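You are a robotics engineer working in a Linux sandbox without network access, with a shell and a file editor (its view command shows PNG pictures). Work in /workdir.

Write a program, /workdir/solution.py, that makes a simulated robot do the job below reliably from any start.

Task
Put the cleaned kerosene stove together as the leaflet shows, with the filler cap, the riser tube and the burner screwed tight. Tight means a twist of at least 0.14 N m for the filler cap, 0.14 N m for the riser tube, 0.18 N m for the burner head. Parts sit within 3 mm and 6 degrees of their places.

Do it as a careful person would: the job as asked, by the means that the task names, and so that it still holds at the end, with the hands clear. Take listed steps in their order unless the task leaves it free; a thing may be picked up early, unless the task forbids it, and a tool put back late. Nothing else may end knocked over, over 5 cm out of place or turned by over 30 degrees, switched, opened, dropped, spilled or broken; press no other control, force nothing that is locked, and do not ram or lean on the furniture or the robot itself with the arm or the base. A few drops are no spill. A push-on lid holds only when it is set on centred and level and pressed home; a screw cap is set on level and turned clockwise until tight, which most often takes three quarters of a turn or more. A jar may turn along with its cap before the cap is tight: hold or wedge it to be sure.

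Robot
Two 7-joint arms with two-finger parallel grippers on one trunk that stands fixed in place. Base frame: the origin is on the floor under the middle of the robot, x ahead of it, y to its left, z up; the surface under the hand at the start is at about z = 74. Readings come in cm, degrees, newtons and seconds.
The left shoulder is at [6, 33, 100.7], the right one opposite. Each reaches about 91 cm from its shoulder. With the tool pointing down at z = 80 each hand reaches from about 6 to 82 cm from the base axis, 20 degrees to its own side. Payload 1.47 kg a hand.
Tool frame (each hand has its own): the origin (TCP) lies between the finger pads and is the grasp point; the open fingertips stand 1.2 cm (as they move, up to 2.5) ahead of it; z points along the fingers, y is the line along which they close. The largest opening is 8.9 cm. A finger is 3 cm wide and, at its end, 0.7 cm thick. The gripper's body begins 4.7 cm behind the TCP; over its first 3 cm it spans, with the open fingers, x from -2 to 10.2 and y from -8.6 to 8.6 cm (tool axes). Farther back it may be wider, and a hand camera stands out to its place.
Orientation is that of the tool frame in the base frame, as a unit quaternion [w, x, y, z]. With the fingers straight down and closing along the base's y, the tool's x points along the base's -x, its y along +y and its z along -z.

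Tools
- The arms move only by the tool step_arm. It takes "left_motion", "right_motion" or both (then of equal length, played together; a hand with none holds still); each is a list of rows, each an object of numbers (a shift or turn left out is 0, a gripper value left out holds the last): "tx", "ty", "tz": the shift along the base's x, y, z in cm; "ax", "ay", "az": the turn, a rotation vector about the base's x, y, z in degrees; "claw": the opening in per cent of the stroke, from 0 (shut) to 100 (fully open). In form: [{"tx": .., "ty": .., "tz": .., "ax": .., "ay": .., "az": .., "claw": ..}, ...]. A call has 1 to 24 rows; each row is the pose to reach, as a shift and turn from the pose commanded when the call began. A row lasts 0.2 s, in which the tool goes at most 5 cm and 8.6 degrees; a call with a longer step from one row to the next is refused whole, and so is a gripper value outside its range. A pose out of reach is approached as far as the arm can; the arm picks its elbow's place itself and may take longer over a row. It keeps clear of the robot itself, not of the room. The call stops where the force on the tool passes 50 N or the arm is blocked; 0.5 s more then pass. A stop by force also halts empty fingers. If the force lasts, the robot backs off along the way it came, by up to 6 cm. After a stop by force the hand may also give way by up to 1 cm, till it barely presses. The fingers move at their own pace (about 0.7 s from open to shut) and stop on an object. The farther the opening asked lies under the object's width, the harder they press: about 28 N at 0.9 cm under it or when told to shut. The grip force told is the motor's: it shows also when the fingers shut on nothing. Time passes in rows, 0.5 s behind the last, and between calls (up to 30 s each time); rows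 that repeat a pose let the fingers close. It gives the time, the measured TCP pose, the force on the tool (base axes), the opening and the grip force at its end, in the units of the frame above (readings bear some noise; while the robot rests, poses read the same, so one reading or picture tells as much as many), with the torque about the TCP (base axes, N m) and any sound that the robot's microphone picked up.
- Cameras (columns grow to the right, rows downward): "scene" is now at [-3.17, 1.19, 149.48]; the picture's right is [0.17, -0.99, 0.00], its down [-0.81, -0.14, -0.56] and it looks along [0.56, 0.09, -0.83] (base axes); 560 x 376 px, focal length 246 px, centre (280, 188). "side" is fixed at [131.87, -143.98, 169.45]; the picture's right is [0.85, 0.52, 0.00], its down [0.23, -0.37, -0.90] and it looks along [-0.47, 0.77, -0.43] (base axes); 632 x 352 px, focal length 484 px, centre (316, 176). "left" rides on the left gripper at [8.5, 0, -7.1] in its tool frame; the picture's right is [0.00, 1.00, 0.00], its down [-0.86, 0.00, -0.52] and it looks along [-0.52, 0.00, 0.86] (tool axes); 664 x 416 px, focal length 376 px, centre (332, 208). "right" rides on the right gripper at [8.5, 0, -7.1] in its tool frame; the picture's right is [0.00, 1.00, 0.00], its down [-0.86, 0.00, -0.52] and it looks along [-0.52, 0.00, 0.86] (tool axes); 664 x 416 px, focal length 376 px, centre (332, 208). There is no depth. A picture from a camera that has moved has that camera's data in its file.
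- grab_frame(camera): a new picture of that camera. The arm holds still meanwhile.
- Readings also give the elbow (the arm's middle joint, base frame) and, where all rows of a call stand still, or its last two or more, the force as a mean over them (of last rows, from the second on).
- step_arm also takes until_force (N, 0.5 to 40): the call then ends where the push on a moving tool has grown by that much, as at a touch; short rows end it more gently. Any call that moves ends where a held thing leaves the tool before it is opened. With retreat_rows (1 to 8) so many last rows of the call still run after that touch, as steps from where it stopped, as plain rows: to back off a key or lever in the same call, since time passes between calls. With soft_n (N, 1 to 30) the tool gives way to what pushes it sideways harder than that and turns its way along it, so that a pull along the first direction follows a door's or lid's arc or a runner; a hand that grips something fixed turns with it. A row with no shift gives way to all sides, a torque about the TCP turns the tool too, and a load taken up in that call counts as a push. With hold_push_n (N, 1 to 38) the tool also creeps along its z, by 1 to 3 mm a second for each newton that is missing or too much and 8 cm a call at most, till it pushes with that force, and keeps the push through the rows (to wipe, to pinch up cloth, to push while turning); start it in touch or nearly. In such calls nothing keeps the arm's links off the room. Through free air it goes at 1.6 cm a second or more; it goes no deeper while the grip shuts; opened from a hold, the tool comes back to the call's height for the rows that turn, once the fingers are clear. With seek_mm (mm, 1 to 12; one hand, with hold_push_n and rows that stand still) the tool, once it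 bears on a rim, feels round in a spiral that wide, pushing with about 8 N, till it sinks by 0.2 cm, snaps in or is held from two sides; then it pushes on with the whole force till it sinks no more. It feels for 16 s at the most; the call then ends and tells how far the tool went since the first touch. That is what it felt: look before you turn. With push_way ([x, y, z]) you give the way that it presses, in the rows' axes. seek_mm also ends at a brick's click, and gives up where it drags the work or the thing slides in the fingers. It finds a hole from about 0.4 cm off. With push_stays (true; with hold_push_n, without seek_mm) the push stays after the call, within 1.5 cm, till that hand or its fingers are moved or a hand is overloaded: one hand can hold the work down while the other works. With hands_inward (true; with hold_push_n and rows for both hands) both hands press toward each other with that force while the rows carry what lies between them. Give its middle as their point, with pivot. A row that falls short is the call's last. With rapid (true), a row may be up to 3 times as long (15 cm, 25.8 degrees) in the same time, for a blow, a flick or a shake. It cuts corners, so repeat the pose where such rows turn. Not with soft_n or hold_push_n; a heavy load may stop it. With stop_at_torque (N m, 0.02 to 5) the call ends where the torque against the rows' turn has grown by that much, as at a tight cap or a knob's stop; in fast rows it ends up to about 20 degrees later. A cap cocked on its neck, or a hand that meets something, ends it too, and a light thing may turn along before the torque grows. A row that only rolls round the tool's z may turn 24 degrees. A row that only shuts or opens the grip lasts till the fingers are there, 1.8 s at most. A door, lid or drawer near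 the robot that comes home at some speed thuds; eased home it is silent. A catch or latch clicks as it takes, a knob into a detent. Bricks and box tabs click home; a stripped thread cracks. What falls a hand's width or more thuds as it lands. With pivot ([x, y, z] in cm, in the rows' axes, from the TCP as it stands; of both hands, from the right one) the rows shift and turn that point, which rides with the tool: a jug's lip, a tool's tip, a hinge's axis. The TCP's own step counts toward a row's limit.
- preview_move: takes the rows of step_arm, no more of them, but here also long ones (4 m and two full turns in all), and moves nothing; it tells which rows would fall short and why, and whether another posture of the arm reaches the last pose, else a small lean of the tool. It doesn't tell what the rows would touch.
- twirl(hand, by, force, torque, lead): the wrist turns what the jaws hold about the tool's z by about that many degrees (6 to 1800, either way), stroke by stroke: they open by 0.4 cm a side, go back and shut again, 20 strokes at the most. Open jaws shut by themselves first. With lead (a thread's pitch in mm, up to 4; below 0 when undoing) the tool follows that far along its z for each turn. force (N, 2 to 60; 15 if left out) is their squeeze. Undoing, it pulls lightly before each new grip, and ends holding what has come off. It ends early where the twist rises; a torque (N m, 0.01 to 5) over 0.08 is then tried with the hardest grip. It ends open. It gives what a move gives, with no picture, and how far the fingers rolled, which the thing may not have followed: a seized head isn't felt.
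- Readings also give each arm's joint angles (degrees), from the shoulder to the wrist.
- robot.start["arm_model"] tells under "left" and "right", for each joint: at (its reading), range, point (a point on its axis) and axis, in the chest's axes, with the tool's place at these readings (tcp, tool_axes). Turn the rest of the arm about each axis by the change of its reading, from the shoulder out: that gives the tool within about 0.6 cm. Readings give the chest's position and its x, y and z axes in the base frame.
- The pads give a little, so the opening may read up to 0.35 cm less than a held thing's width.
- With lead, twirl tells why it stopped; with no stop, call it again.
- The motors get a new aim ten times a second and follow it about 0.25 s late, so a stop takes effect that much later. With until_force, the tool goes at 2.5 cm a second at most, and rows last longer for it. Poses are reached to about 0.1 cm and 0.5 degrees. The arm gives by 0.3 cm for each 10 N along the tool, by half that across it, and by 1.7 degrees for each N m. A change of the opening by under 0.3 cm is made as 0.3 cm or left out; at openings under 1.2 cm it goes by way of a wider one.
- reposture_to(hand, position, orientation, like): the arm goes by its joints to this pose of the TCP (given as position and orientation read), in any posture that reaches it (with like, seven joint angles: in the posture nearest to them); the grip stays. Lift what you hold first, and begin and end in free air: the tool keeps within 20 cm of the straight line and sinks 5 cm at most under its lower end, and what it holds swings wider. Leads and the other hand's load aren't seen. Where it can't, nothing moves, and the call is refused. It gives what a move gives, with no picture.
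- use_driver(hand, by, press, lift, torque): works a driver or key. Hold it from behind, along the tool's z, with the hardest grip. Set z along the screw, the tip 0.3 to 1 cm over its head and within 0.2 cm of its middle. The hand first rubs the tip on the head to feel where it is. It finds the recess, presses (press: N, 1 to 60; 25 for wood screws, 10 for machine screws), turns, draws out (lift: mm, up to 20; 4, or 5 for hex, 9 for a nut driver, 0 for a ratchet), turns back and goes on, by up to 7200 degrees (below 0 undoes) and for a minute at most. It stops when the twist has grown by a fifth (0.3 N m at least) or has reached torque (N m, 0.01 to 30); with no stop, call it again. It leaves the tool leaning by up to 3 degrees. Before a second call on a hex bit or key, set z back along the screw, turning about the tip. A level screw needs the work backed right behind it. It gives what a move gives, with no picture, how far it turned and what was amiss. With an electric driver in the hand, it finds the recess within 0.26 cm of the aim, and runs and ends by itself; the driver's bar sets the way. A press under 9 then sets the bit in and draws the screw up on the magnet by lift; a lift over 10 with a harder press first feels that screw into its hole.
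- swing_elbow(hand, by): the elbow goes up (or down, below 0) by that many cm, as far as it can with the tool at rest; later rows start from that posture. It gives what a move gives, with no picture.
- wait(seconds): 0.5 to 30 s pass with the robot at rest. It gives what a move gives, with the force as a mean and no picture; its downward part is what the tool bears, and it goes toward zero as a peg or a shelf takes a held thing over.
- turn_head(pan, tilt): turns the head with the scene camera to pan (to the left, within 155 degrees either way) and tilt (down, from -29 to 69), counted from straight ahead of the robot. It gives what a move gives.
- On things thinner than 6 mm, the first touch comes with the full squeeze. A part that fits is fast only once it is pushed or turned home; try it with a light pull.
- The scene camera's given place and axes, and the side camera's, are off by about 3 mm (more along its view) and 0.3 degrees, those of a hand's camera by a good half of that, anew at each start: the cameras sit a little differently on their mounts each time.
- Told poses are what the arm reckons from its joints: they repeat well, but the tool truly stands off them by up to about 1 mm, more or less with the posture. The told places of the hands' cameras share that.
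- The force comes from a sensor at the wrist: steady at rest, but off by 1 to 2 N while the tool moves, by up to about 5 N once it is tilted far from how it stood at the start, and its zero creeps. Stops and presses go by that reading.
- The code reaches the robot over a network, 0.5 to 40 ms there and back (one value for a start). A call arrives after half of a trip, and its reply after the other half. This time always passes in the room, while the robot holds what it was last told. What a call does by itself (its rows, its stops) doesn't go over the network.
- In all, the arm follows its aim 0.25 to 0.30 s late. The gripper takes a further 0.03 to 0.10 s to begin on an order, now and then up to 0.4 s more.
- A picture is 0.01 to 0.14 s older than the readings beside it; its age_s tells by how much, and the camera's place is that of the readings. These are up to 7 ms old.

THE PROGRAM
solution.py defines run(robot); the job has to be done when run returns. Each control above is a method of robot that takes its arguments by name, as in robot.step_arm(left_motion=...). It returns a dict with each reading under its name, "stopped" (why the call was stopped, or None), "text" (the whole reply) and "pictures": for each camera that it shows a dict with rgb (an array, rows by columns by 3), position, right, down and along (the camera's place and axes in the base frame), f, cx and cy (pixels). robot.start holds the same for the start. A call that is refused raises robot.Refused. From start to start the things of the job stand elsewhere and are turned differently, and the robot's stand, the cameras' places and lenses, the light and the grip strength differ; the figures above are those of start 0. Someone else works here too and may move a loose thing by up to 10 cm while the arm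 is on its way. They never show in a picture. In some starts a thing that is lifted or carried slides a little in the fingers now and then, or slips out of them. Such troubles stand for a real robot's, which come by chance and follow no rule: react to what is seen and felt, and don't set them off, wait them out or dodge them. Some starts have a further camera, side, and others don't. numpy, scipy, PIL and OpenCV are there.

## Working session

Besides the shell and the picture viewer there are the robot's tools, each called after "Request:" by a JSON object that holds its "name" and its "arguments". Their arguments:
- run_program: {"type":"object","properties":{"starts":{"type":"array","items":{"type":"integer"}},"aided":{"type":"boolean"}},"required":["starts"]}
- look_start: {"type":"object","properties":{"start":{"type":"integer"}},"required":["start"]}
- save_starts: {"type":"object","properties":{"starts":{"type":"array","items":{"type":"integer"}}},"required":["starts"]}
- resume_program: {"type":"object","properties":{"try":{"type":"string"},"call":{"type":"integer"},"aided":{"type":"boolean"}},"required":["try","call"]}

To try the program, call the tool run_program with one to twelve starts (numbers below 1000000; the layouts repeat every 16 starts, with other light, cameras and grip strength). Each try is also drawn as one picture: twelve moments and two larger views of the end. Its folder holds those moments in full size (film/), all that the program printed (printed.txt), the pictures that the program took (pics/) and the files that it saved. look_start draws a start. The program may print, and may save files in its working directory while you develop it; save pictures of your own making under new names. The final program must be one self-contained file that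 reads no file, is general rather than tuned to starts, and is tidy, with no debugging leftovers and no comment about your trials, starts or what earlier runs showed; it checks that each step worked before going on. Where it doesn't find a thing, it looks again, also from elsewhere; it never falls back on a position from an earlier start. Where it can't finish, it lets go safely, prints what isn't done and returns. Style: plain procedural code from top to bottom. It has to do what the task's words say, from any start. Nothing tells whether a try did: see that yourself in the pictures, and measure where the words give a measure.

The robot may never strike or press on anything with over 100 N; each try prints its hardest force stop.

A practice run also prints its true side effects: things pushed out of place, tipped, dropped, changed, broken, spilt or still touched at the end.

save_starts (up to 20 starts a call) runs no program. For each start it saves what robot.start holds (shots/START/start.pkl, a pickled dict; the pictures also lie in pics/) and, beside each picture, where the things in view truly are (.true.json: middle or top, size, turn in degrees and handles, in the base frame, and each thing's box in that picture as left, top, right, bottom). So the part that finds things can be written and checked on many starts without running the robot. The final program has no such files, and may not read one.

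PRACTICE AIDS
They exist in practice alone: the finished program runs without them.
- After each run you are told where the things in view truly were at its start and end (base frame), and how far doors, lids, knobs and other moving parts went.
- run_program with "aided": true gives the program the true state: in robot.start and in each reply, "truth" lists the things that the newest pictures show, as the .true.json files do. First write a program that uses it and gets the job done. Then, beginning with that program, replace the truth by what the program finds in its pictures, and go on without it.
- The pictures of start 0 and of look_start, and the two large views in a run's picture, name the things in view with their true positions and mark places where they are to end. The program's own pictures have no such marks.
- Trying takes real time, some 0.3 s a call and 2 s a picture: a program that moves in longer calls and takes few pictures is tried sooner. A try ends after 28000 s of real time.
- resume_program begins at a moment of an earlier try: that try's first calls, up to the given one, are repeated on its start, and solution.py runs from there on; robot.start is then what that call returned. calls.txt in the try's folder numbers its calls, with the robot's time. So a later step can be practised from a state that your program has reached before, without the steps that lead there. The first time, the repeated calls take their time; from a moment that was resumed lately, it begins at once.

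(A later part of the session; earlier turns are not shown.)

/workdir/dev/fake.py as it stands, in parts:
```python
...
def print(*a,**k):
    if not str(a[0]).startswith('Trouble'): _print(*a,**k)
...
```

```bash
cd /workdir; cat src/00_head.py src/40_arms.py src/45_camera.py src/55_survey.py
```

```text
"""Puts the kerosene stove together in the order of its leaflet.

The hand cameras are calibrated on the fingers. Every part is found by fitting
its shape to the edges in their pictures: before it is taken, in the fingers,
and again where it has been put.
"""
from collections import Counter
from itertools import islice

import cv2
import numpy as np
from scipy import ndimage
from scipy.sparse.csgraph import dijkstra
from scipy.spatial import Delaunay, cKDTree
from scipy.spatial.transform import Rotation


STATE = {}   # the robot, its last reply, and what is known about each hand
POSES = {}   # where each thing was last seen
# ---------------------------------------------------------------------- arms

HANDS = ('left', 'right')
CAMERA_AXES = Rotation.from_matrix(np.array([[0, 1, 0], [-0.8563, 0, -0.5165], [-0.5165, 0, 0.8563]]).T).as_matrix()
SHOULDERS = {'left': np.array([6, 33, 100.7]), 'right': np.array([6, -33, 100.7])}
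STROKE = 8.89


def other(hand):
    return HANDS[1 - HANDS.index(hand)]


class Trouble(Exception):
    """A step did not work out; the message says which."""


def call(control, **arguments):
    """Works one of the robot's controls and checks that the hands still hold their loads."""
    STATE['now'] = getattr(STATE['robot'], control)(**arguments)
    for hand in HANDS:
        name = STATE[hand]['load']
        if name and gap(hand) < STATE[hand]['held at'] - min(0.45, 0.6 * STATE[hand]['held at']):
            STATE[hand]['load'] = None
            STATE['fallen'][name] = POSES[name], tool(hand) @ STATE[hand]['grip']
            STATE['lost'].add(name)
            raise Trouble('the %s slipped out of the fingers' % name)
    return STATE['now']


def reading(hand, what):
    return np.array(STATE['now'][hand + '_' + what], float)


def gap(hand):
    return float(reading(hand, 'finger_gap'))


def told_pose(hand):
    return frame(Rotation.from_quat(np.roll(reading(hand, 'orientation'), -1)).as_matrix(), reading(hand, 'position'))


def tool(hand):
    """The tool's pose, in the same reckoning as the hand's last picture."""
    return STATE[hand]['bias'] @ told_pose(hand)


def pointing_down(azimuth, p=(0, 0, 0)):
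    """The tool pose with the fingers straight down and the camera toward the azimuth."""
    return frame(rot(Z, azimuth) @ rot(X, 180), p)


def upright(T):
    """The tool pose swung so that the fingers point straight down."""
    return frame(swing(T[:3, 2], -Z) @ T[:3, :3], T[:3, 3])


def forward(hand, q):
    """The tool's pose, the joints' axes and points on them, for the joint angles q."""
    model = STATE['robot'].start['arm_model'][hand]
    R, t = np.eye(3), np.array(STATE['robot'].start['chest position'])
    axes, points = np.array(model['axis']), np.array(model['point'])
    for i, change in enumerate(np.radians(q - np.array(model['at']))):
        after = R @ cv2.Rodrigues(axes[i] * change)[0]
        at = R @ points[i] + t
        R, t = after, at - after @ points[i]
        axes[i], points[i] = R @ axes[i], at
    return frame(R @ np.array(model['tool_axes']).T, R @ model['tcp'] + t), axes, points


def limits(hand):
    return np.array(STATE['robot'].start['arm_model'][hand]['range']).T


def inverse(hand, T, q, relax=25, spare=4):
    """Joint angles near q that reach T, eased toward a plain posture; None if there are none."""
    low, high = limits(hand)
    q = np.array(q, float)
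    for i in range(relax + 12):
        now, axes, points = forward(hand, q)
        error = np.r_[(T[:3, 3] - now[:3, 3]) / 30, cv2.Rodrigues(T[:3, :3] @ now[:3, :3].T)[0].ravel()]
        if i >= relax and np.linalg.norm(error) < 2e-3:
            return q if (q > low + spare).all() and (q < high - spare).all() else None
        J = np.r_[np.cross(axes, now[:3, 3] - points).T / 30, axes.T]
        solve = J.T @ np.linalg.inv(J @ J.T + 1e-3 * np.eye(6))
        step = solve @ error
        if i < relax:
            pull = np.maximum(low + 30 - q, 0) - np.maximum(q - high + 30, 0) - q * [0, 0, 0.3, 0, 0.05, 0, 0]
            step += (np.eye(7) - solve @ J) @ np.radians(pull)
        q += np.degrees(step * min(1, 0.5 / (np.abs(step).max() + 1e-9)))
        if i < relax:
            q[4::2] = (q[4::2] + 180) % 360 - 180
    return None


def posture(hand, T):
    """Plain elbow-up joint angles for the tool pose T, or None."""
    side = 1 if hand == 'right' else -1
    wrist = apply(T, [0, 0, -24]) - SHOULDERS[hand]
    if np.linalg.norm(wrist) > 80:
        return None
    toward = heading(wrist)
    roll = (side * (toward - heading(upright(T)[:3, 0])) + 180) % 360 - 180
    q = inverse(hand, T, [side * toward, -10, 0, 120, 0, 70, roll])
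    if q is None or abs(q[4]) < 115:
        return q
    flipped = inverse(hand, T, [*q[:4], q[4] - 180 * np.sign(q[4]), -q[5], q[6] - 180 * np.sign(q[6])])
    return q if flipped is None else flipped


def between(A, B, share):
    R = Rotation.from_rotvec(rotvec(B[:3, :3] @ A[:3, :3].T) * share, degrees=True).as_matrix()
    return frame(R @ A[:3, :3], A[:3, 3] + share * (B[:3, 3] - A[:3, 3]))


def distance(A, B):
    """The shift and the turn from one pose to another."""
    return np.linalg.norm(A[:3, 3] - B[:3, 3]), np.linalg.norm(rotvec(B[:3, :3] @ A[:3, :3].T))


def row(way=(0, 0, 0), spin=(0, 0, 0), opening=None):
    values = dict(zip(('tx', 'ty', 'tz', 'ax', 'ay', 'az'), map(float, np.r_[way, spin])))
    if opening is not None:
        values['claw'] = float(np.clip(100 * opening / STROKE, 0, 100))
    return values


def ordered(hand):
    """The pose that the next rows count from: the one that the tool was last sent to, if it is there."""
    off, turned = distance(STATE[hand]['sent'], told_pose(hand))
    return STATE[hand]['sent'] if off < 0.15 and turned < 0.6 else told_pose(hand)


def play(hand, rows, **options):
    start, last = ordered(hand), list(rows[-1].values())
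    reply = call('step_arm', **{hand + '_motion': rows}, **options)
    end = frame(cv2.Rodrigues(np.radians(last[3:6]))[0] @ start[:3, :3], start[:3, 3] + last[:3])
    STATE[hand]['sent'] = told_pose(hand) if reply['stopped'] else end
    return reply


def move(hand, T, pace=2.5, opening=None, **options):
    """Moves the tool straight to T at pace cm a row. Returns why it did not get there, or None."""
    start = STATE[hand]['bias'] @ ordered(hand)
    way, spin = T[:3, 3] - start[:3, 3], rotvec(T[:3, :3] @ start[:3, :3].T)
    count = int(max(1, np.linalg.norm(way) / pace + 0.99, np.linalg.norm(spin) / 7 + 0.99))
    shares = np.r_[0, np.arange(1, count + 1) / count, 1]
    if pace > 1 and count > 1:
        shares = np.r_[0, np.arange(0.4, count) / count, 1, 1]
    for k in range(0, len(shares) - 1, 24):
        reply = play(hand, [row(way * s, spin * s, opening) for s in shares[k + 1:k + 25] - shares[k]], **options)
        if reply['stopped']:
            return reply['stopped']
    return 'it fell short' if distance(tool(hand), T)[0] > 1 else None


def set_gap(hand, opening):
    play(hand, [row(opening=opening)] * 2)

# ------------------------------------------------------------------- cameras

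TOLD_MOUNT = {'left': frame(CAMERA_AXES, (8.53, 0, -7.12)), 'right': frame(CAMERA_AXES, (8.53, 0, -6.95))}


def look(hand):
    """Takes a picture with the hand's camera."""
    picture = STATE['robot'].grab_frame(camera=hand)['pictures'][hand]
    axes = Rotation.from_matrix(np.array([picture['right'], picture['down'], picture['along']]).T).as_matrix()
    T = frame(axes, picture['position']) @ np.linalg.inv(TOLD_MOUNT[hand])
    STATE[hand]['bias'] = T @ np.linalg.inv(told_pose(hand))
    rgb = cv2.GaussianBlur(picture['rgb'].astype(np.float32), (0, 0), 0.6)
    hiders = [(finger_shape(gap(hand)), T), (knuckle_shape(gap(hand)), T)]
    if STATE[hand]['load']:
        hiders.append((SHAPES[kind(STATE[hand]['load'])], T @ STATE[hand]['grip']))
    return {'rgb': rgb, 'T': T @ STATE[hand]['mount'], 'f': picture['f'], 'tool': T, 'hand': hand, 'gap': gap(hand),
            'hiders': hiders, 'centre': np.array([picture['cx'], picture['cy']]) - 0.5, 'fresh': np.ones_like(rgb[..., 0]), 'cues': {}}


def calibrate(hand, views):
    """Finds how the camera sits on its mount from the fingers' outlines at several openings."""
    seen = [{**view, 'T': TOLD_MOUNT[hand], 'hiders': [(view['hiders'][1][0], np.eye(4))], 'shape': view['hiders'][0][0]} for view in views]
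    centre = shift(TOLD_MOUNT[hand][:3, 3])
    for view in seen:
        view['shape'] = {**view['shape'], 'V': view['shape']['V'] - centre[:3, 3]}
    tries = [fit(None, centre @ shift(dx, 0, dz), seen, [0.25] * 3 + [0.17] * 3, (12, 7, 4, 2, 2), centre, True)
             for dx, dz in ((0, 0), (0.25, 0.25), (-0.25, -0.25))]
    T, support = max(tries, key=lambda t: t[1])
    STATE[hand]['mount'] = centre @ np.linalg.inv(T) @ TOLD_MOUNT[hand]
    for view in views:
        view['T'] = view['tool'] @ STATE[hand]['mount']
    return support


def camera_pose(hand, target, azimuth, slant, range_):
    """The tool pose that puts the camera range_ from the target, on the azimuth's side and slant from above it."""
    R = rot(Z, azimuth) @ rot(Y, slant - 31.1) @ rot(X, 180)
    eye = np.asarray(target, float) - R @ CAMERA_AXES[:, 2] * range_
    return frame(R, eye - R @ TOLD_MOUNT[hand][:3, 3])

# ------------------------------------------------------------ finding things

STATIONS = {'right': [(44, -33, 90, 12), (34, -18, 0, 22), (44, 0, -80, 15), (55, -14, 140, 22)],
            'left': [(48, 42, -90, 12), (36, 26, 0, 22), (46, 8, 80, 15), (57, 30, -140, 22)]}
LARGE = ('rack', 'board', 'tank', 'pan ring')
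SMALL = ('filler cap', 'spirit cup', 'burner head', 'riser tube', 'flame cap', 'flame ring', 'pump plunger')
TOP = np.mgrid[16:84:0.8, -56:62:0.8].reshape(2, -1).T
SURE, FOUND, LIKELY = 0.5, 0.35, 0.3   # merits of a sighting


def centre_of(name):
    return apply(POSES[name], middle(kind(name)))


def near(centre, radius):
    spots = np.mgrid[-radius:radius + 0.1:0.6, -radius:radius + 0.1:0.6].reshape(2, -1).T
    return spots[np.linalg.norm(spots, axis=1) <= radius] + centre[:2]


def vacant(name, spots):
    """The spots that no other thing is known to take up."""
    others = [apply(T, POINTS[kind(thing)]) for thing, T in POSES.items() if thing != name]
    points = np.vstack([p[(p[:, 2] > TABLE + PLATE + 0.3) & (p[:, 2] < TABLE + 6)] for p in others])
    spots = spots[cKDTree(points[:, :2]).query(spots, distance_upper_bound=1)[0] > 0.7]
    return spots[cKDTree(STATE['clutter'][:, :2]).query(spots, distance_upper_bound=2)[0] > 1.5]


def find_clutter(views, least):
    """Points that fill the large, light things which are no part of the stove, such as the leaflet.

    Those that cover less than least cm2 are left out.
    """
    grid = np.mgrid[30:105:2, -70:70:2, TABLE + 0.5:TABLE + 29:2].transpose(1, 2, 3, 0)
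    seen, empty = np.zeros((2, *grid.shape[:3]), bool)
    for view in views:
        maps = cues_at(view, 1, np.indices(view['fresh'].shape)[::-1])
        light = (maps[..., BRASS] > 0.5) | (maps[..., DARK] < np.median(maps[..., DARK][maps[..., PLAIN] > 0]) - 0.7)
        light = cv2.morphologyEx(np.float32(light), cv2.MORPH_CLOSE, np.ones((25, 25)))
        u = project(view, grid)[0]
        plain = cues_at(view, 1, np.moveaxis(u, -1, 0))[..., PLAIN] > 0
        seen |= plain
        empty |= plain & (sample(light, u) < 0.5)
    feet = grid[:, :, 0]
    stove = cKDTree(np.vstack([apply(T, POINTS[kind(name)])[:, :2] for name, T in POSES.items()]))
    footprint = ndimage.binary_opening((seen & ~empty)[..., 0] & (stove.query(feet[..., :2])[0] > 3), np.ones((3, 3)))
    labels = ndimage.label(footprint)[0]
    footprint &= 4 * np.bincount(labels.ravel())[labels] >= least
    return np.r_[grid[footprint[..., None] & ~empty], NOTHING]


def overview(hand):
    """Pictures of the hand's half of the table from high above it, from other places each time."""
    engage(hand)
    aside = rot(Z, 130 * STATE['surveys']) @ X * 6 * (STATE['surveys'] > 0)
    views = []
    for (x, y, azimuth, slant), opening in zip(STATIONS[hand], (STROKE, 6.5, 4.0, STROKE)):
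        go(hand, camera_pose(hand, aside + (x, y, TABLE), azimuth, slant, 45), opening)
        views.append(look(hand))
    return views


def record(name, T):
    """Takes T as a thing's pose. The parts that are on the tank go along with it."""
    if name == 'tank' and name in POSES:
        change = T @ np.linalg.inv(POSES[name])
        POSES.update({part: change @ POSES[part] for part in STATE['mounted']})
    POSES[name] = T


def find_all(views):
    """Finds all that is not on the stove yet. A doubtful sighting counts only till there is a better one."""
    for name in LARGE:
        if name not in STATE['mounted'] and not (name == 'tank' and name in POSES and find_stove(views)):
            T, merit = candidates(name, views, TOP)[0]
            if merit > LIKELY or name not in (*POSES, 'tank', 'rack'):
                record(name, T)
                note(name, merit)
    if not {'tank', 'rack'} <= POSES.keys():
        raise Trouble('the tank and the rack were not both found')
    POSES.update({leg: POSES['rack'] @ slot for leg, slot in zip(LEGS, RACK_SLOTS) if leg not in STATE['taken']})
    STATE['clutter'] = find_clutter(views, 160)
    for name in SMALL:
        if name not in STATE['mounted']:
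            T, merit = candidates(name, views, vacant(name, TOP))[0]
            if merit > LIKELY or name not in POSES:
                record(name, T)
                note(name, merit)
    STATE['clutter'] = find_clutter(views, 36)


def survey():
    """Looks over the whole table with both hands and finds the things on it."""
    views = []
    for hand in HANDS:
        views += overview(hand)
        if not STATE['surveys']:
            calibrate(hand, views[-4:])
    STATE['surveys'] += 1
    find_all(views)
    STATE['overview'] = [{**view, 'cues': {}} for view in views]


def among(name, views):
    """The views with all the things that may hide the named one."""
    but = (name, *PLATES, *(STATE[hand]['load'] for hand in HANDS))
    others = [(SHAPES[kind(thing)], T) for thing, T in POSES.items() if thing not in but]
    return [{**view, 'hiders': view['hiders'] + others} for view in views]


def viewpoints(hand, name):
    """Two tool poses from which the hand sees a thing from different sides, and their merit, which is -9 if there are none."""
    range_, slant = {'pan ring': (32, 30), 'leg': (30, 45), 'tank': (34, 25)}.get(kind(name), (22, 35))
    tree, poses, azimuth = surroundings(hand), {}, heading(tool(hand)[:3, 0])
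    opening = gap(hand) if STATE[hand]['load'] else STROKE
    for aside in range(-180, 180, 30):
        for cost, (farther, flatter) in enumerate(((0, 0), (5, -10), (0, 15), (11, -20), (8, 20), (0, 30), (18, -25), (28, -25))):
            T = camera_pose(hand, centre_of(name), azimuth + aside, slant + flatter, range_ + farther)
            merit = ease(hand, T, [opening], tree) if room_at(hand, T, opening, tree) > 2.2 else None
            if merit is not None:
                poses[aside] = (merit - cost / 8, T)
                break
    pairs = [(poses[a][0] + poses[b][0] - abs(a) / 1000 - abs(abs(a - b) - 90) / 100, a, b)
             for a in poses for b in poses if 0 < abs(a - b) <= 150]
    merit, *sides = max(pairs, default=[-9])
    return merit, [poses[aside][1] for aside in sides]


def look_at(name):
    """Two pictures of a thing from different sides, taken by the hand that is best placed."""
    plans = {hand: viewpoints(hand, name) for hand in HANDS}
    hand = max(HANDS, key=lambda hand: plans[hand][0] + 0.3 * (hand == STATE['engaged']))
    if not plans[hand][1]:
        raise Trouble('neither hand can look at the %s' % name)
    engage(hand)
    views = []
    for T in plans[hand][1]:
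        go(hand, T, None if STATE[hand]['load'] else STROKE)
        views.append(look(hand))
    return views


def best_fit(shape, starts, views, spread, reach, likely=1):
    """The best of the fits from several starting poses, of which the first few are more likely than the others."""
    fits = [fit(shape, T, views, spread, reach) for T in starts]
    return fits[np.argmax([support + 0.035 * (k < likely) + 0.015 * (k == 0) for k, (_, support) in enumerate(fits)])]


def polish(name, T, views, steps, spread, reach=(4, 2.5, 2)):
    """Fits a part from T and from poses shifted by the steps either way, since thin walls have edges close together."""
    starts = [T] + [shift(side * step) @ T for step in steps for side in (1, -1)]
    return best_fit(SHAPES[kind(name)], starts, views, spread, reach)


def refit(name, T, views):
    """Fits a part that does not lie on the ground, allowing that it sits higher than was thought, or askew."""
    ups = [T @ shift(0, 0, up) for up in (0, 0.5, 1.1)]
    lean = min(10, 60 / np.ptp(SHAPES[kind(name)]['V'], axis=0).max())
    starts = ups + [ups[1] @ turn(rot(Z, a) @ X, lean) for a in range(0, 360, 90)]
    spread = [0.25, 0.25, 0.3, lean / 2, lean / 2, 0.01 if name in PROFILES else 3]
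    return best_fit(SHAPES[kind(name)], starts, among(name, views), spread, (8, 4, 2.5, 2))


def propped(name):
    """Whether a part was last seen in the rack or on the stove."""
    return name in STATE['fallen'] or (abs(POSES[name][2, 2]) > 0.9 if name in LEGS else centre_of(name)[2] > TABLE + 6)


def sight(name):
    """Finds a loose part anew: where it was last seen, then round there, then on the whole table."""
    for _ in range(4):
        if name in STATE['lost']:
            recover(name)
        views, before = look_at(name), centre_of(name)
        T, merit = refit(name, POSES[name], views) if propped(name) else candidates(kind(name), views, near(before, 1.8))[0]
        if merit < (LIKELY if propped(name) else SURE):
            T, merit = max(candidates(kind(name), views, vacant(name, near(before, 14)))[:1] + [(T, merit)], key=lambda f: f[1])
        if merit > LIKELY:
            POSES[name] = T
        if merit > LIKELY and abs(T[2, 2]) < 0.995:
            POSES[name] = polish(name, T, among(name, views), 0.3 * np.eye(3), [0.3] * 3 + [3] * 3)[0]
        if wrong_way_round(name, POSES[name], views):
            POSES[name] = reversed_cap(POSES[name])
        if name in STATE['fallen']:
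            POSES[name] = settled(name, POSES[name])
        note(name, merit)
        moved = np.linalg.norm(centre_of(name) - before)
        if merit > LIKELY and moved < 0.5 or merit > 0.42 and moved < 3:
            return
        if merit <= LIKELY and name in STATE['taken']:
            STATE['fallen'].setdefault(name, (POSES[name], POSES[name]))
            STATE['lost'].add(name)
        elif merit <= LIKELY:
            survey()
    raise Trouble('the %s was not found' % name)


def find_stove(views, but=None):
    """Fits the tank, with the parts that sit firmly on it but the named one, to the views. Returns whether they show it there."""
    before, firm = POSES['tank'], ['tank'] + [name for name in STATE['mounted'] if name in SMALL and name != but]
    loose = [(SHAPES[kind(name)], POSES[name]) for name in STATE['mounted'] if name not in firm]
    shape = mesh(*[(apply(np.linalg.inv(before) @ POSES[name], V), F) for name in firm for V, F in SOLIDS[name]])
    level = frame(rot(Z, heading(before[:3, 0])), [*before[:2, 3], TABLE])
    T, support = best_fit(shape, [level @ turn(Z, a) for a in (0, 6, -6, 12, -12)],
                          [{**view, 'hiders': view['hiders'] + loose} for view in views], [0.4, 0.4, 0.1, 0.05, 0.05, 3], (8, 4, 2.5, 2))
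    if support > 0.25:
        record('tank', T)
    note('tank', support)
    return support > 0.25


def seek_stove():
    """Looks for the tank round where it was last seen."""
    for _ in range(2):
        views = look_at('tank')
        T, merit = candidates('tank', views, near(centre_of('tank'), 13))[0]
        if merit > 0.2:
            record('tank', T)
        if find_stove(views):
            return
    raise Trouble('the tank was not found')
```

```bash
cd /workdir; cat src/30_fit.py src/57_fallen.py; cat dbg.py 2>/dev/null || cat src/dbg.py 2>/dev/null || ls dev src; cat dev/build.sh
```

```text
# ------------------------------------------------------- fitting shapes to edges
# A view is a picture with its camera's pose 'T', with the shapes that may hide something
# in it, 'hiders', as (mesh, pose) pairs, and with a mask of the pixels whose edges count, 'fresh'.


def project(view, points):
    """Pixels and depths of points."""
    c = (np.asarray(points, float) - view['T'][:3, 3]) @ view['T'][:3, :3]
    depth = np.maximum(c[..., 2], 0.5)
    return view['f'] * c[..., :2] / depth[..., None] + view['centre'], depth


def rays(view, pixels):
    d = (np.asarray(pixels, float) - view['centre']) / view['f']
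    return np.concatenate([d, np.ones_like(d[..., :1])], -1) @ view['T'][:3, :3].T


def on_level(view, pixels, z):
    """Where the rays through pixels meet the height z."""
    d, eye = rays(view, pixels), view['T'][:3, 3]
    return eye + d * ((z - eye[2]) / np.minimum(d[..., 2:], -1e-3))


def inside(view, pixels, margin=2):
    h, w = view['rgb'].shape[:2]
    return ((pixels >= margin) & (pixels <= np.array([w, h]) - 1 - margin)).all(-1)


def sample(image, pixels):
    u = np.asarray(pixels, np.float32)
    flat = u.reshape(len(u), -1, 2)
    out = cv2.remap(image, flat, None, cv2.INTER_LINEAR, borderMode=cv2.BORDER_REPLICATE)
    return out.reshape(u.shape[:-1] + image.shape[2:])


def facing(view, shape, T):
    eye = apply(np.linalg.inv(T), view['T'][:3, 3])
    return ((eye - shape['V'][shape['F'][:, 0]]) * shape['N']).sum(1) > 0


def covered(view, shapes, pixels, depth):
    """Which of the pixels show one of the shapes nearer than the given depth."""
    hit = np.zeros(len(pixels), bool)
    for shape, T in shapes if len(pixels) else ():
        u, d = project(view, apply(T, shape['V']))
        F = shape['F'][facing(view, shape, T)]
        F = F[(u[F].max(1) > pixels.min(0)).all(1) & (u[F].min(1) < pixels.max(0)).all(1) & (d[F].min(1) > 0.5)]
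        corners = np.dstack([u[F], np.ones(F.shape)])
        solid = np.abs(np.linalg.det(corners)) > 1e-4
        if solid.any():
            to_weights = np.linalg.inv(corners[solid]).transpose(2, 1, 0).astype(np.float32)
            weights = np.c_[pixels, np.ones(len(pixels))].astype(np.float32) @ to_weights
            i, j = np.nonzero(weights.min(0) > -1e-4)
            nearness = (weights[:, i, j].T / d[F[solid]][j]).sum(1)
            hit[i[nearness * np.broadcast_to(depth, hit.shape)[i] > 1]] = True
    return hit


def outline(view, shape, T, spacing=3.0, rim=False):
    """Points on the shape's visible edges, or on its silhouette alone (rim).

    Returns their own coordinates, their pixels, the outward normals, and which lie on a contour.
    """
    front = facing(view, shape, T)
    E = shape['E']
    contour = front[E[:, 2]] != front[E[:, 3]]
    use = contour | (shape['sharp'] & front[E[:, 2]] & (not rim))
    E, contour = E[use], contour[use]
    E = np.where(front[E[:, 2:3]], E, E[:, [1, 0, 3, 2]])
    u, _ = project(view, apply(T, shape['V']))
    along = u[E[:, 1]] - u[E[:, 0]]
    length = np.linalg.norm(along, axis=1) + 1e-9
    ends = np.cumsum(length)
    at = np.arange(spacing / 2, ends[-1], max(spacing, ends[-1] / 1500))
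    k = np.searchsorted(ends, at)
    back = ((ends[k] - at) / length[k])[:, None]
    own = shape['V'][E[k, 0]] * back + shape['V'][E[k, 1]] * (1 - back)
    normal = along[k, ::-1] * [-1, 1] / length[k, None]
    pixels, depth = project(view, apply(T, own))
    seen = inside(view, pixels, 3)
    seen[seen] = ~covered(view, [(shape, T)], (pixels + 0.3 * normal * contour[k, None])[seen], depth[seen] - 0.12)
    if rim:
        seen[seen] = ~covered(view, [(shape, T)], (pixels + 1.5 * normal)[seen], 1e3)
    for side in (-2, 2):
        seen[seen] = ~covered(view, view['hiders'], (pixels + side * normal)[seen], depth[seen])
    return own[seen], pixels[seen], normal[seen], contour[k][seen]


def edge_peaks(view, pixels, normal, reach):
    """Offsets and strengths (0 to 1) of the picture's edges across each point."""
    s = np.arange(-reach - 1, reach + 1.01, 0.5)
    line = pixels[:, None] + normal[:, None] * s[:, None]
    side = normal[:, None, ::-1] * [-1, 1]
    strip = sum(sample(view['rgb'], line + k * side) for k in (-1, 0, 1)) / 3
    step = strip[:, 2:] - strip[:, :-2]
    grey = step.mean(2, keepdims=True)
    slope = np.sqrt(grey[..., 0] ** 2 + ((step - grey) ** 2).sum(2))
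    a, b, c = slope[:, :-2], slope[:, 1:-1], slope[:, 2:]
    peak = (b > a) & (b >= c)
    offset = s[2:-2] + np.where(peak, 0.25 * (a - c) / np.minimum(a - 2 * b + c, -1e-6), 0)
    contrast = (b / (3.0 + 0.05 * strip[:, 2:-2].mean(2))) ** 2
    return offset, peak * sample(view['fresh'], line[:, 2:-2]) * contrast / (1 + contrast) * np.sqrt(b / (b.max(1, keepdims=True) + 1e-6))


def fit(shape, T, views, spread, reach=(6, 3, 2), prior=None, rim=False):
    """Moves the shape (if None, each view's own) onto the edges in the views.

    spread says how far it may be from the prior pose: cm along and degrees about
    that pose's own axes. Returns the pose and the share of its edges that are seen.
    """
    prior = T if prior is None else prior
    stiffness = np.diag(1 / np.r_[spread[:3], np.radians(spread[3:])] ** 2)
    support = 0.0
    for far in reach:
        found = []
        for view in views:
            own, pixels, normal, contour = outline(view, shape or view['shape'], T, rim=rim)
            if len(own):
                found.append((view, own, pixels, normal, np.where(contour, 1, 0.5), *edge_peaks(view, pixels, normal, far)))
        if not found:
            return T, 0.0
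        for width in np.geomspace(far * 0.6, max(far * 0.2, 0.6), 6):
            away = np.r_[(T[:3, 3] - prior[:3, 3]) @ prior[:3, :3], np.radians(rotvec(prior[:3, :3].T @ T[:3, :3]))]
            A, b, agree, total = stiffness.copy(), -stiffness @ away, 0.0, 0.0
            for view, own, pixels, normal, weight, offset, strength in found:
                P = apply(T, own)
                u, depth = project(view, P)
                miss = offset - ((u - pixels) * normal).sum(1)[:, None]
                w = strength * np.exp(-0.5 * (miss / width) ** 2)
                mass = w.sum(1)
                g = np.c_[view['f'] * normal, -((u - view['centre']) * normal).sum(1)] / depth[:, None]
                g = g @ view['T'][:3, :3].T
                J = np.c_[g @ prior[:3, :3], np.cross(P - T[:3, 3], g) @ prior[:3, :3]]
                trust = 0.2 * weight / (mass + 0.25)
                A += J.T @ (J * (trust * mass)[:, None])
                b += J.T @ (trust * (w * miss).sum(1))
                agree, total = agree + weight @ w.max(1), total + weight.sum()
            d = np.linalg.solve(A, b)
            T = frame(cv2.Rodrigues(prior[:3, :3] @ d[3:])[0] @ T[:3, :3], T[:3, 3] + prior[:3, :3] @ d[:3])
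            support = agree / max(total, 20)
    return T, support

# -------------------------------------------------------------- fallen parts


def relief(name):
    """A function that gives, over any points, the height of the top of all known things but the named one."""
    def cells(points):
        return tuple(np.clip((points[..., k] + 100) / 0.6, 0, 399).astype(int) for k in (0, 1))

    points, heights = things(name), np.full((400, 400), TABLE)
    np.maximum.at(heights, cells(points), points[:, 2])
    return lambda points: heights[cells(points)]


def look_again(before):
    """Takes a picture from the same place as an earlier one. Only what has changed in it counts as fresh."""
    engage(before['hand'])
    go(before['hand'], before['tool'], before['gap'])
    view = look(before['hand'])
    return changes(view, before)


def changes(view, before):
    pixels = np.moveaxis(np.indices(view['fresh'].shape)[::-1], 0, -1)
    new, old = np.log(view['rgb'] + 80), np.log(sample(before['rgb'], project(before, on_level(view, pixels, TABLE))[0]) + 80)
    old += np.median(new - old, (0, 1))
    beyond = np.maximum(new - cv2.dilate(old, np.ones((3, 3))), cv2.erode(old, np.ones((3, 3))) - new).max(2)
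    return {**view, 'fresh': cv2.dilate(np.float32(cv2.blur(beyond, (3, 3)) > 0.04), np.ones((7, 7)))}


def unexplained(name, view):
    """The view without the edges of all other known things."""
    fresh = np.ones_like(view['fresh'])
    for thing in POSES.keys() - {name}:
        front = [hider for hider in among(thing, [view])[0]['hiders'] if hider[1] is not POSES[name]]
        columns, rows = np.int32(outline({**view, 'hiders': front}, SHAPES[kind(thing)], POSES[thing], 1.5)[1] + 0.5).T
        fresh[rows, columns] = 0
    return {**view, 'fresh': view['fresh'] * cv2.erode(fresh, np.ones((5, 5))), 'cues': {}}


def climb(name, views, centres, rotations, rounds):
    """Lets many poses of a thing's middle climb, each on its own, to likelier ones, and drops the worst round by round.

    Returns the poses that are left and differ, the best first.
    """
    chance, size = np.random.default_rng(0), np.ptp(SHAPES[name]['V'], axis=0).max()
    for count, tries, width, blur in rounds:
        change = chance.normal(0, width, (count, tries, 6)) * np.repeat([0.5, 1.6 / size], 3)
        change[:, 0] = 0
        centres = (centres[:count, None] + change[..., :3]).reshape(-1, 3)
        rotations = np.repeat(rotations[:count], tries, 0) @ Rotation.from_rotvec(change[..., 3:].reshape(-1, 3)).as_matrix()
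        score = likeness(name, views, centres, rotations, blur, 1 + (blur > 2)).reshape(count, tries)
        best = (np.argmax(score, 1) + tries * np.arange(count))[np.argsort(-score.max(1))]
        centres, rotations = centres[best], rotations[best]
    found, axes = [], [2] if name in PROFILES else [0, 2]
    for centre, R in zip(centres, rotations):
        T = frame(R, centre - R @ middle(name))
        if all(distance(T, P)[0] > 1 or max(angle(R[:, k], P[:3, k]) for k in axes) > 20 for P in found):
            found.append(T)
    return found


def tumbled(name, views, spots):
    """Likely poses of a part that lies where it was thought to, or near one of the spots, on or against things and turned in any way."""
    shape, chance, top = kind(name), np.random.default_rng(), relief(name)
    blur = 3 if name in SMALL else 6
    centres, rotations, scores = [], [], []
    for R in Rotation.random(400, random_state=chance).as_matrix():
        there = np.c_[spots[chance.choice(len(spots), 400)], np.zeros(400)]
        points = (POINTS[shape][::1 + len(POINTS[shape]) // 100] - middle(shape)) @ R.T
        there[:, 2] = (top(points + there[:, None]) - points[:, 2]).max(1) - 0.2
        centres, rotations = centres + [there], rotations + [np.broadcast_to(R, (400, 3, 3))]
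        scores.append(likeness(shape, views, there, rotations[-1], blur, 2))
    order = np.argsort(-np.concatenate(scores))
    found = [POSES[name]]
    found += climb(shape, views, np.vstack(centres)[order], np.vstack(rotations)[order],
                   [(2000, 15, 1.5, blur), (1000, 20, 1, 3), (500, 30, 0.7, 3), (250, 40, 0.5, 2), (120, 50, 0.35, 1)])
    if name in LEGS:
        ways = np.array([T @ shift(0, 0, 9.5) @ turn(X, flip) @ turn(Z, roll) @ shift(0, 0, slide - 9.5)
                         for T in found[:5] for flip in (0, 180) for roll in range(0, 360, 30) for slide in (-3, -1.5, 0, 1.5, 3)])
        found = climb(shape, views, (ways @ [*middle(shape), 1])[:, :3], ways[:, :3, :3],
                      [(len(ways), 30, 0.7, 2), (len(ways) // 2, 40, 0.5, 2), (60, 100, 0.3, 1), (40, 100, 0.2, 1)])
    return found[:8]


def locate(name, views, spot):
    """The likeliest pose of a part that fell over the spot, and its merit. It may lie anywhere on the ground, or propped up near by."""
    shape, views, found = kind(name), [unexplained(name, view) for view in views], []
    flat = [T for T, _ in candidates(shape, views, TOP)]
    for k, T in enumerate(flat + tumbled(name, views, near(spot, 14 if name in SMALL else 20))):
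        if name.endswith('ring') and T[2, 2] < 0:
            T = T @ shift(2 * middle(shape)) @ turn(X, 180)
        T, support = fit(SHAPES[shape], T, among(name, views), [0.4] * 3 + [6] * 3, (6, 3, 2))
        like = likeness(shape, views, apply(T, middle(shape))[None], T[None, :3, :3], 1)[0]
        log('   guess', k < len(flat), apply(T, middle(shape)), T[:3, 2], round(support, 2), round(like, 2))
        found.append((T, np.sqrt(support * max(like, 0)) + 0.03 * (k < len(flat))))
    return max(found, key=lambda f: f[1])


def recover(name):
    """Finds a part that has fallen: back where it was, on its seat, or elsewhere, which a closer look then has to bear out."""
    source, left = STATE['fallen'][name]
    points = apply(left, POINTS[kind(name)])
    POSES[name] = shift(0, 0, min((relief(name)(points) - points[:, 2]).max(), 0)) @ left
    spot, views = centre_of(name), look_at(name)
    T, merit = max((refit(name, T, views) for T in (source, rest_on_seat(name))), key=lambda f: f[1])
    if merit < FOUND:
        views += [look_again(view) for view in STATE['overview']]
        for _ in range(3):
            T, merit = locate(name, views, spot)
            if merit < 0.2 or np.linalg.norm(apply(T, middle(kind(name))) - centre_of(name)) < 1:
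                break
            POSES[name] = T
            views += look_at(name)
    if merit < LIKELY:
        raise Trouble('the %s was not found' % name)
    POSES[name] = T
    STATE['lost'].remove(name)


def settled(name, T):
    """The pose of a part at rest on the ground, if it all but lies so; else T, raised a little if it dips into the ground."""
    spot, points = apply(T, middle(kind(name)))[:2], POINTS[kind(name)]
    for rest in rests(kind(name)):
        P = laid(name, spot, swing(T[:3, :3] @ rest[2], Z) @ T[:3, :3])
        if np.abs(apply(P, points) - apply(T, points)).max() < 0.45:
            return P
    return shift(0, 0, np.clip(laid(name, spot, T[:3, :3])[2, 3] - T[2, 3], 0, 0.3)) @ T


def reversed_cap(T):
    return T @ shift(0, 0, 1.45) @ turn(X, 180)


def wrong_way_round(name, T, views):
    """Whether the views show the hole of a fallen filler cap at its other end, which its outline does not tell."""
    def hole_shown(P):
        open_to = [view for view in views if angle(P[:3, 3] - view['T'][:3, 3], P[:3, 2]) < 78]
        return fit(SHAPES['filler hole'], P, open_to, [0.1] * 3 + [1] * 3, (4, 2, 2))[1] or 0.33

    return name == 'filler cap' and name in STATE['fallen'] and hole_shown(reversed_cap(T)) > hole_shown(T)
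dev:
L
ba.py
base.py
build.sh
crop.py
data.py
dbg.py
dl.py
drop.py
droplegs.py
e1.py
e2.py
e3.py
e4.py
e5.py
e6.py
e7.py
e8.py
e9.py
ed.py
exp1.py
exp2.py
fake.py
kin.py
lab.py
lint.py
m_common.py
m_fing.py
m_parts.py
m_tank.py
m_tank2.py
mkscenes.py
only.py
only_filler.py
selfcol.py
show.py
stress.py
sv.py
t_plan.py
t_search.py
t_show.py
t_survey.py
tumble.py
vz.py

src:
00_head.py
10_geom.py
20_shapes.py
30_fit.py
35_search.py
40_arms.py
45_camera.py
50_travel.py
55_survey.py
57_fallen.py
60_grasp.py
70_mount.py
80_run.py
#!/bin/bash
# usage: build.sh [dev files appended]; with none, the logging lines are stripped
cd /workdir; python3 - "$@" <<'P'
import glob,sys,re
s='\n\n\n'.join(open(f).read().strip('\n') for f in sorted(glob.glob('src/*.py'))+['dev/'+a for a in sys.argv[1:]])+'\n'
if not sys.argv[1:]:
    s=re.sub(r'(?m)^ +(log|note|checkpoint)\(.*\n','',s)
open('solution.py','w').write(s)
compile(s,'solution.py','exec')
P
```

```bash
cd /workdir; cat dev/dbg.py; ls runs | tail -15; cat runs/036_start174/printed.txt; ls runs/036_start174/pics | head -30; ls runs/036_start174/pics | wc -l
```

```text
# ---- development only: checkpoints, logging and overlays
import pickle, os, glob, time
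np.set_printoptions(precision=2, suppress=True, linewidth=200)
DBG = {'calls': 0, 'views': [], 'n': 0, 'log': open('log.txt', 'w')}
def log(*a): print(*a, file=DBG['log'], flush=True)
def note(name, merit):
    log('  seen', name, round(float(merit), 2), apply(POSES[name], middle(kind(name))).round(2), 'tilt', round(angle(POSES[name][:3, 2], Z), 1), round(heading(POSES[name][:3, 0]), 1) if name not in PROFILES else '')
def _flush():
    for k, v in DBG['views']:
        keep = {a: b for a, b in v.items() if isinstance(a, str) and a not in ('hiders', 'fresh', 'cues')}
        keep['rgb'] = cv2.imencode('.png', np.clip(v['rgb'] + .5, 0, 255).astype(np.uint8))[1]
        poses = dict(POSES)
        for h in HANDS:
            if STATE[h]['load'] and h == v['hand']: poses[STATE[h]['load']] = v['tool'] @ STATE[h]['grip']
        pickle.dump((keep, poses, v.get('load')), open('v%03d.pkl' % k, 'wb'))
    DBG['views'] = []
_call, _look = call, look
def call(control, **a):
    _flush()
    DBG['calls'] += 1
    try:
        return _call(control, **a)
    except STATE['robot'].Refused as e:
        DBG['calls'] -= 1; log('   REFUSED', control, str(e)[:150])
        if control == 'reposture_to':
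            h = a['hand']; s = told_pose(h); R = Rotation.from_quat(np.roll(a['orientation'], -1)).as_matrix()
            why = STATE['robot'].preview_move(**{h + '_motion': [row(a['position'] - s[:3, 3], rotvec(R @ s[:3, :3].T))]})['text']
            log('      from', reading(h, 'joint angles').round(), 'to', np.round(a['like']), np.round(a['position'], 1), R[:, 2], why[:260])
        control = None; raise
    finally:
        if control:
            r = STATE['now']
            h = a.get('hand') or ('left' if 'left_motion' in a else 'right')
            opts = {k: v for k, v in a.items() if k not in ('hand', 'left_motion', 'right_motion', 'position', 'orientation', 'like', 'push_way')}
            log('%d %s %s %s p%s f%s m%s g%.2f/%.0f %s' % (DBG['calls'], control[:4], h[0], opts or '', reading(h, 'position'), reading(h, 'force').round(1), reading(h, 'wrist_torque'), gap(h), reading(h, 'grasp_force'), (r['stopped'] or '')[:90]), *([reading(h, 'joint angles').round(), 'asked', np.round(a['like'])] if 'like' in a and np.abs(reading(h, 'joint angles') - a['like']).max() > 15 else []))
            if 'seek_mm' in a or 'sound' in r['text'] or 'heard' in r['text']: log('     TEXT', [l for l in r['text'].split('\n') if not l.startswith(('left_', 'right_', 'chest', 'head', 'time'))])
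def look(hand):
    _flush()
    v = _look(hand); DBG['calls'] += 1; v['gap'] = gap(hand); v['load'] = STATE[hand]['load']
    DBG['views'].append((DBG['calls'], v)); log(DBG['calls'], 'look', hand)
    return v
def checkpoint(label):
    _flush()
    log('== checkpoint', label, 'call', DBG['calls'], 't', STATE['now']['time_s'], time.strftime('%H:%M:%S'))
    pickle.dump(({k: v for k, v in STATE.items() if k not in ('robot', 'now', 'overview')}, POSES, DBG['calls'], {k: STATE['robot'].start[k] for k in ('arm_model', 'chest position')}), open('cp_%s.pkl' % label.replace(' ', '_'), 'wb'))
def begin(robot, cp):
    STATE.update(robot=robot, now=robot.start)
    s, p, DBG['calls'], st = pickle.load(open(glob.glob('/workdir/runs/' + cp)[0], 'rb'))
    STATE.update(s); POSES.update(p)
    for k in st: robot.start.setdefault(k, st[k])
_run = run
def run(robot):
    try: _run(robot)
    finally: _flush()
_roll = roll_tool
def roll_tool(hand, degrees, pace, **o):
    try: return _roll(hand, degrees, pace, **o)
    except STATE['robot'].Refused: return _roll(hand, degrees, 8.4, **o)
035_start166
035_start167
035_start168
035_start169
036_start170
036_start171
036_start172
036_start173
036_start174
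036_start175
036_start176
036_start177
036_start178
036_start179
036_start185
Trouble: the left hand did not get through.
Trouble: the burner head is no longer where it was seen.
Trouble: the burner head is no longer where it was seen.
Trouble: the burner head is no longer where it was seen.
Trouble: the burner head is no longer where it was seen.
Trouble: the burner head is no longer where it was seen.
Trouble: the flame cap is not seen in the fingers.
Trouble: the flame cap is not seen in the fingers.
Trouble: the flame cap is not seen in the fingers.
Trouble: the pan ring is no longer where it was seen.
The stove is put together.
000_left.json
000_left.png
000_right.json
000_right.png
000_scene.json
000_scene.png
000_side.json
000_side.png
006_left.json
006_left.png
010_left.json
010_left.png
014_left.json
014_left.png
018_left.json
018_left.png
022_right.json
022_right.png
025_right.json
025_right.png
029_right.json
029_right.png
033_right.json
033_right.png
036_right.json
036_right.png
038_right.json
038_right.png
042_right.json
042_right.png
266
```

```bash
cd /workdir; python3 - <<'P'
import glob,cv2,numpy as np
fs=sorted(f for f in glob.glob('runs/036_start174/pics/*.png') if not f.split('/')[-1].startswith('000'))
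print(len(fs))
sel=fs[36:84]
ims=[]
for f in sel:
    im=cv2.resize(cv2.imread(f),(249,156),interpolation=cv2.INTER_AREA)
    cv2.putText(im,f.split('/')[-1][:5],(3,14),0,0.5,(0,0,255),1)
    ims.append(im)
cv2.imwrite('tmp/a.png',np.vstack([np.hstack(ims[i:i+6]) for i in range(0,48,6)]))
P
```

```text
129
```

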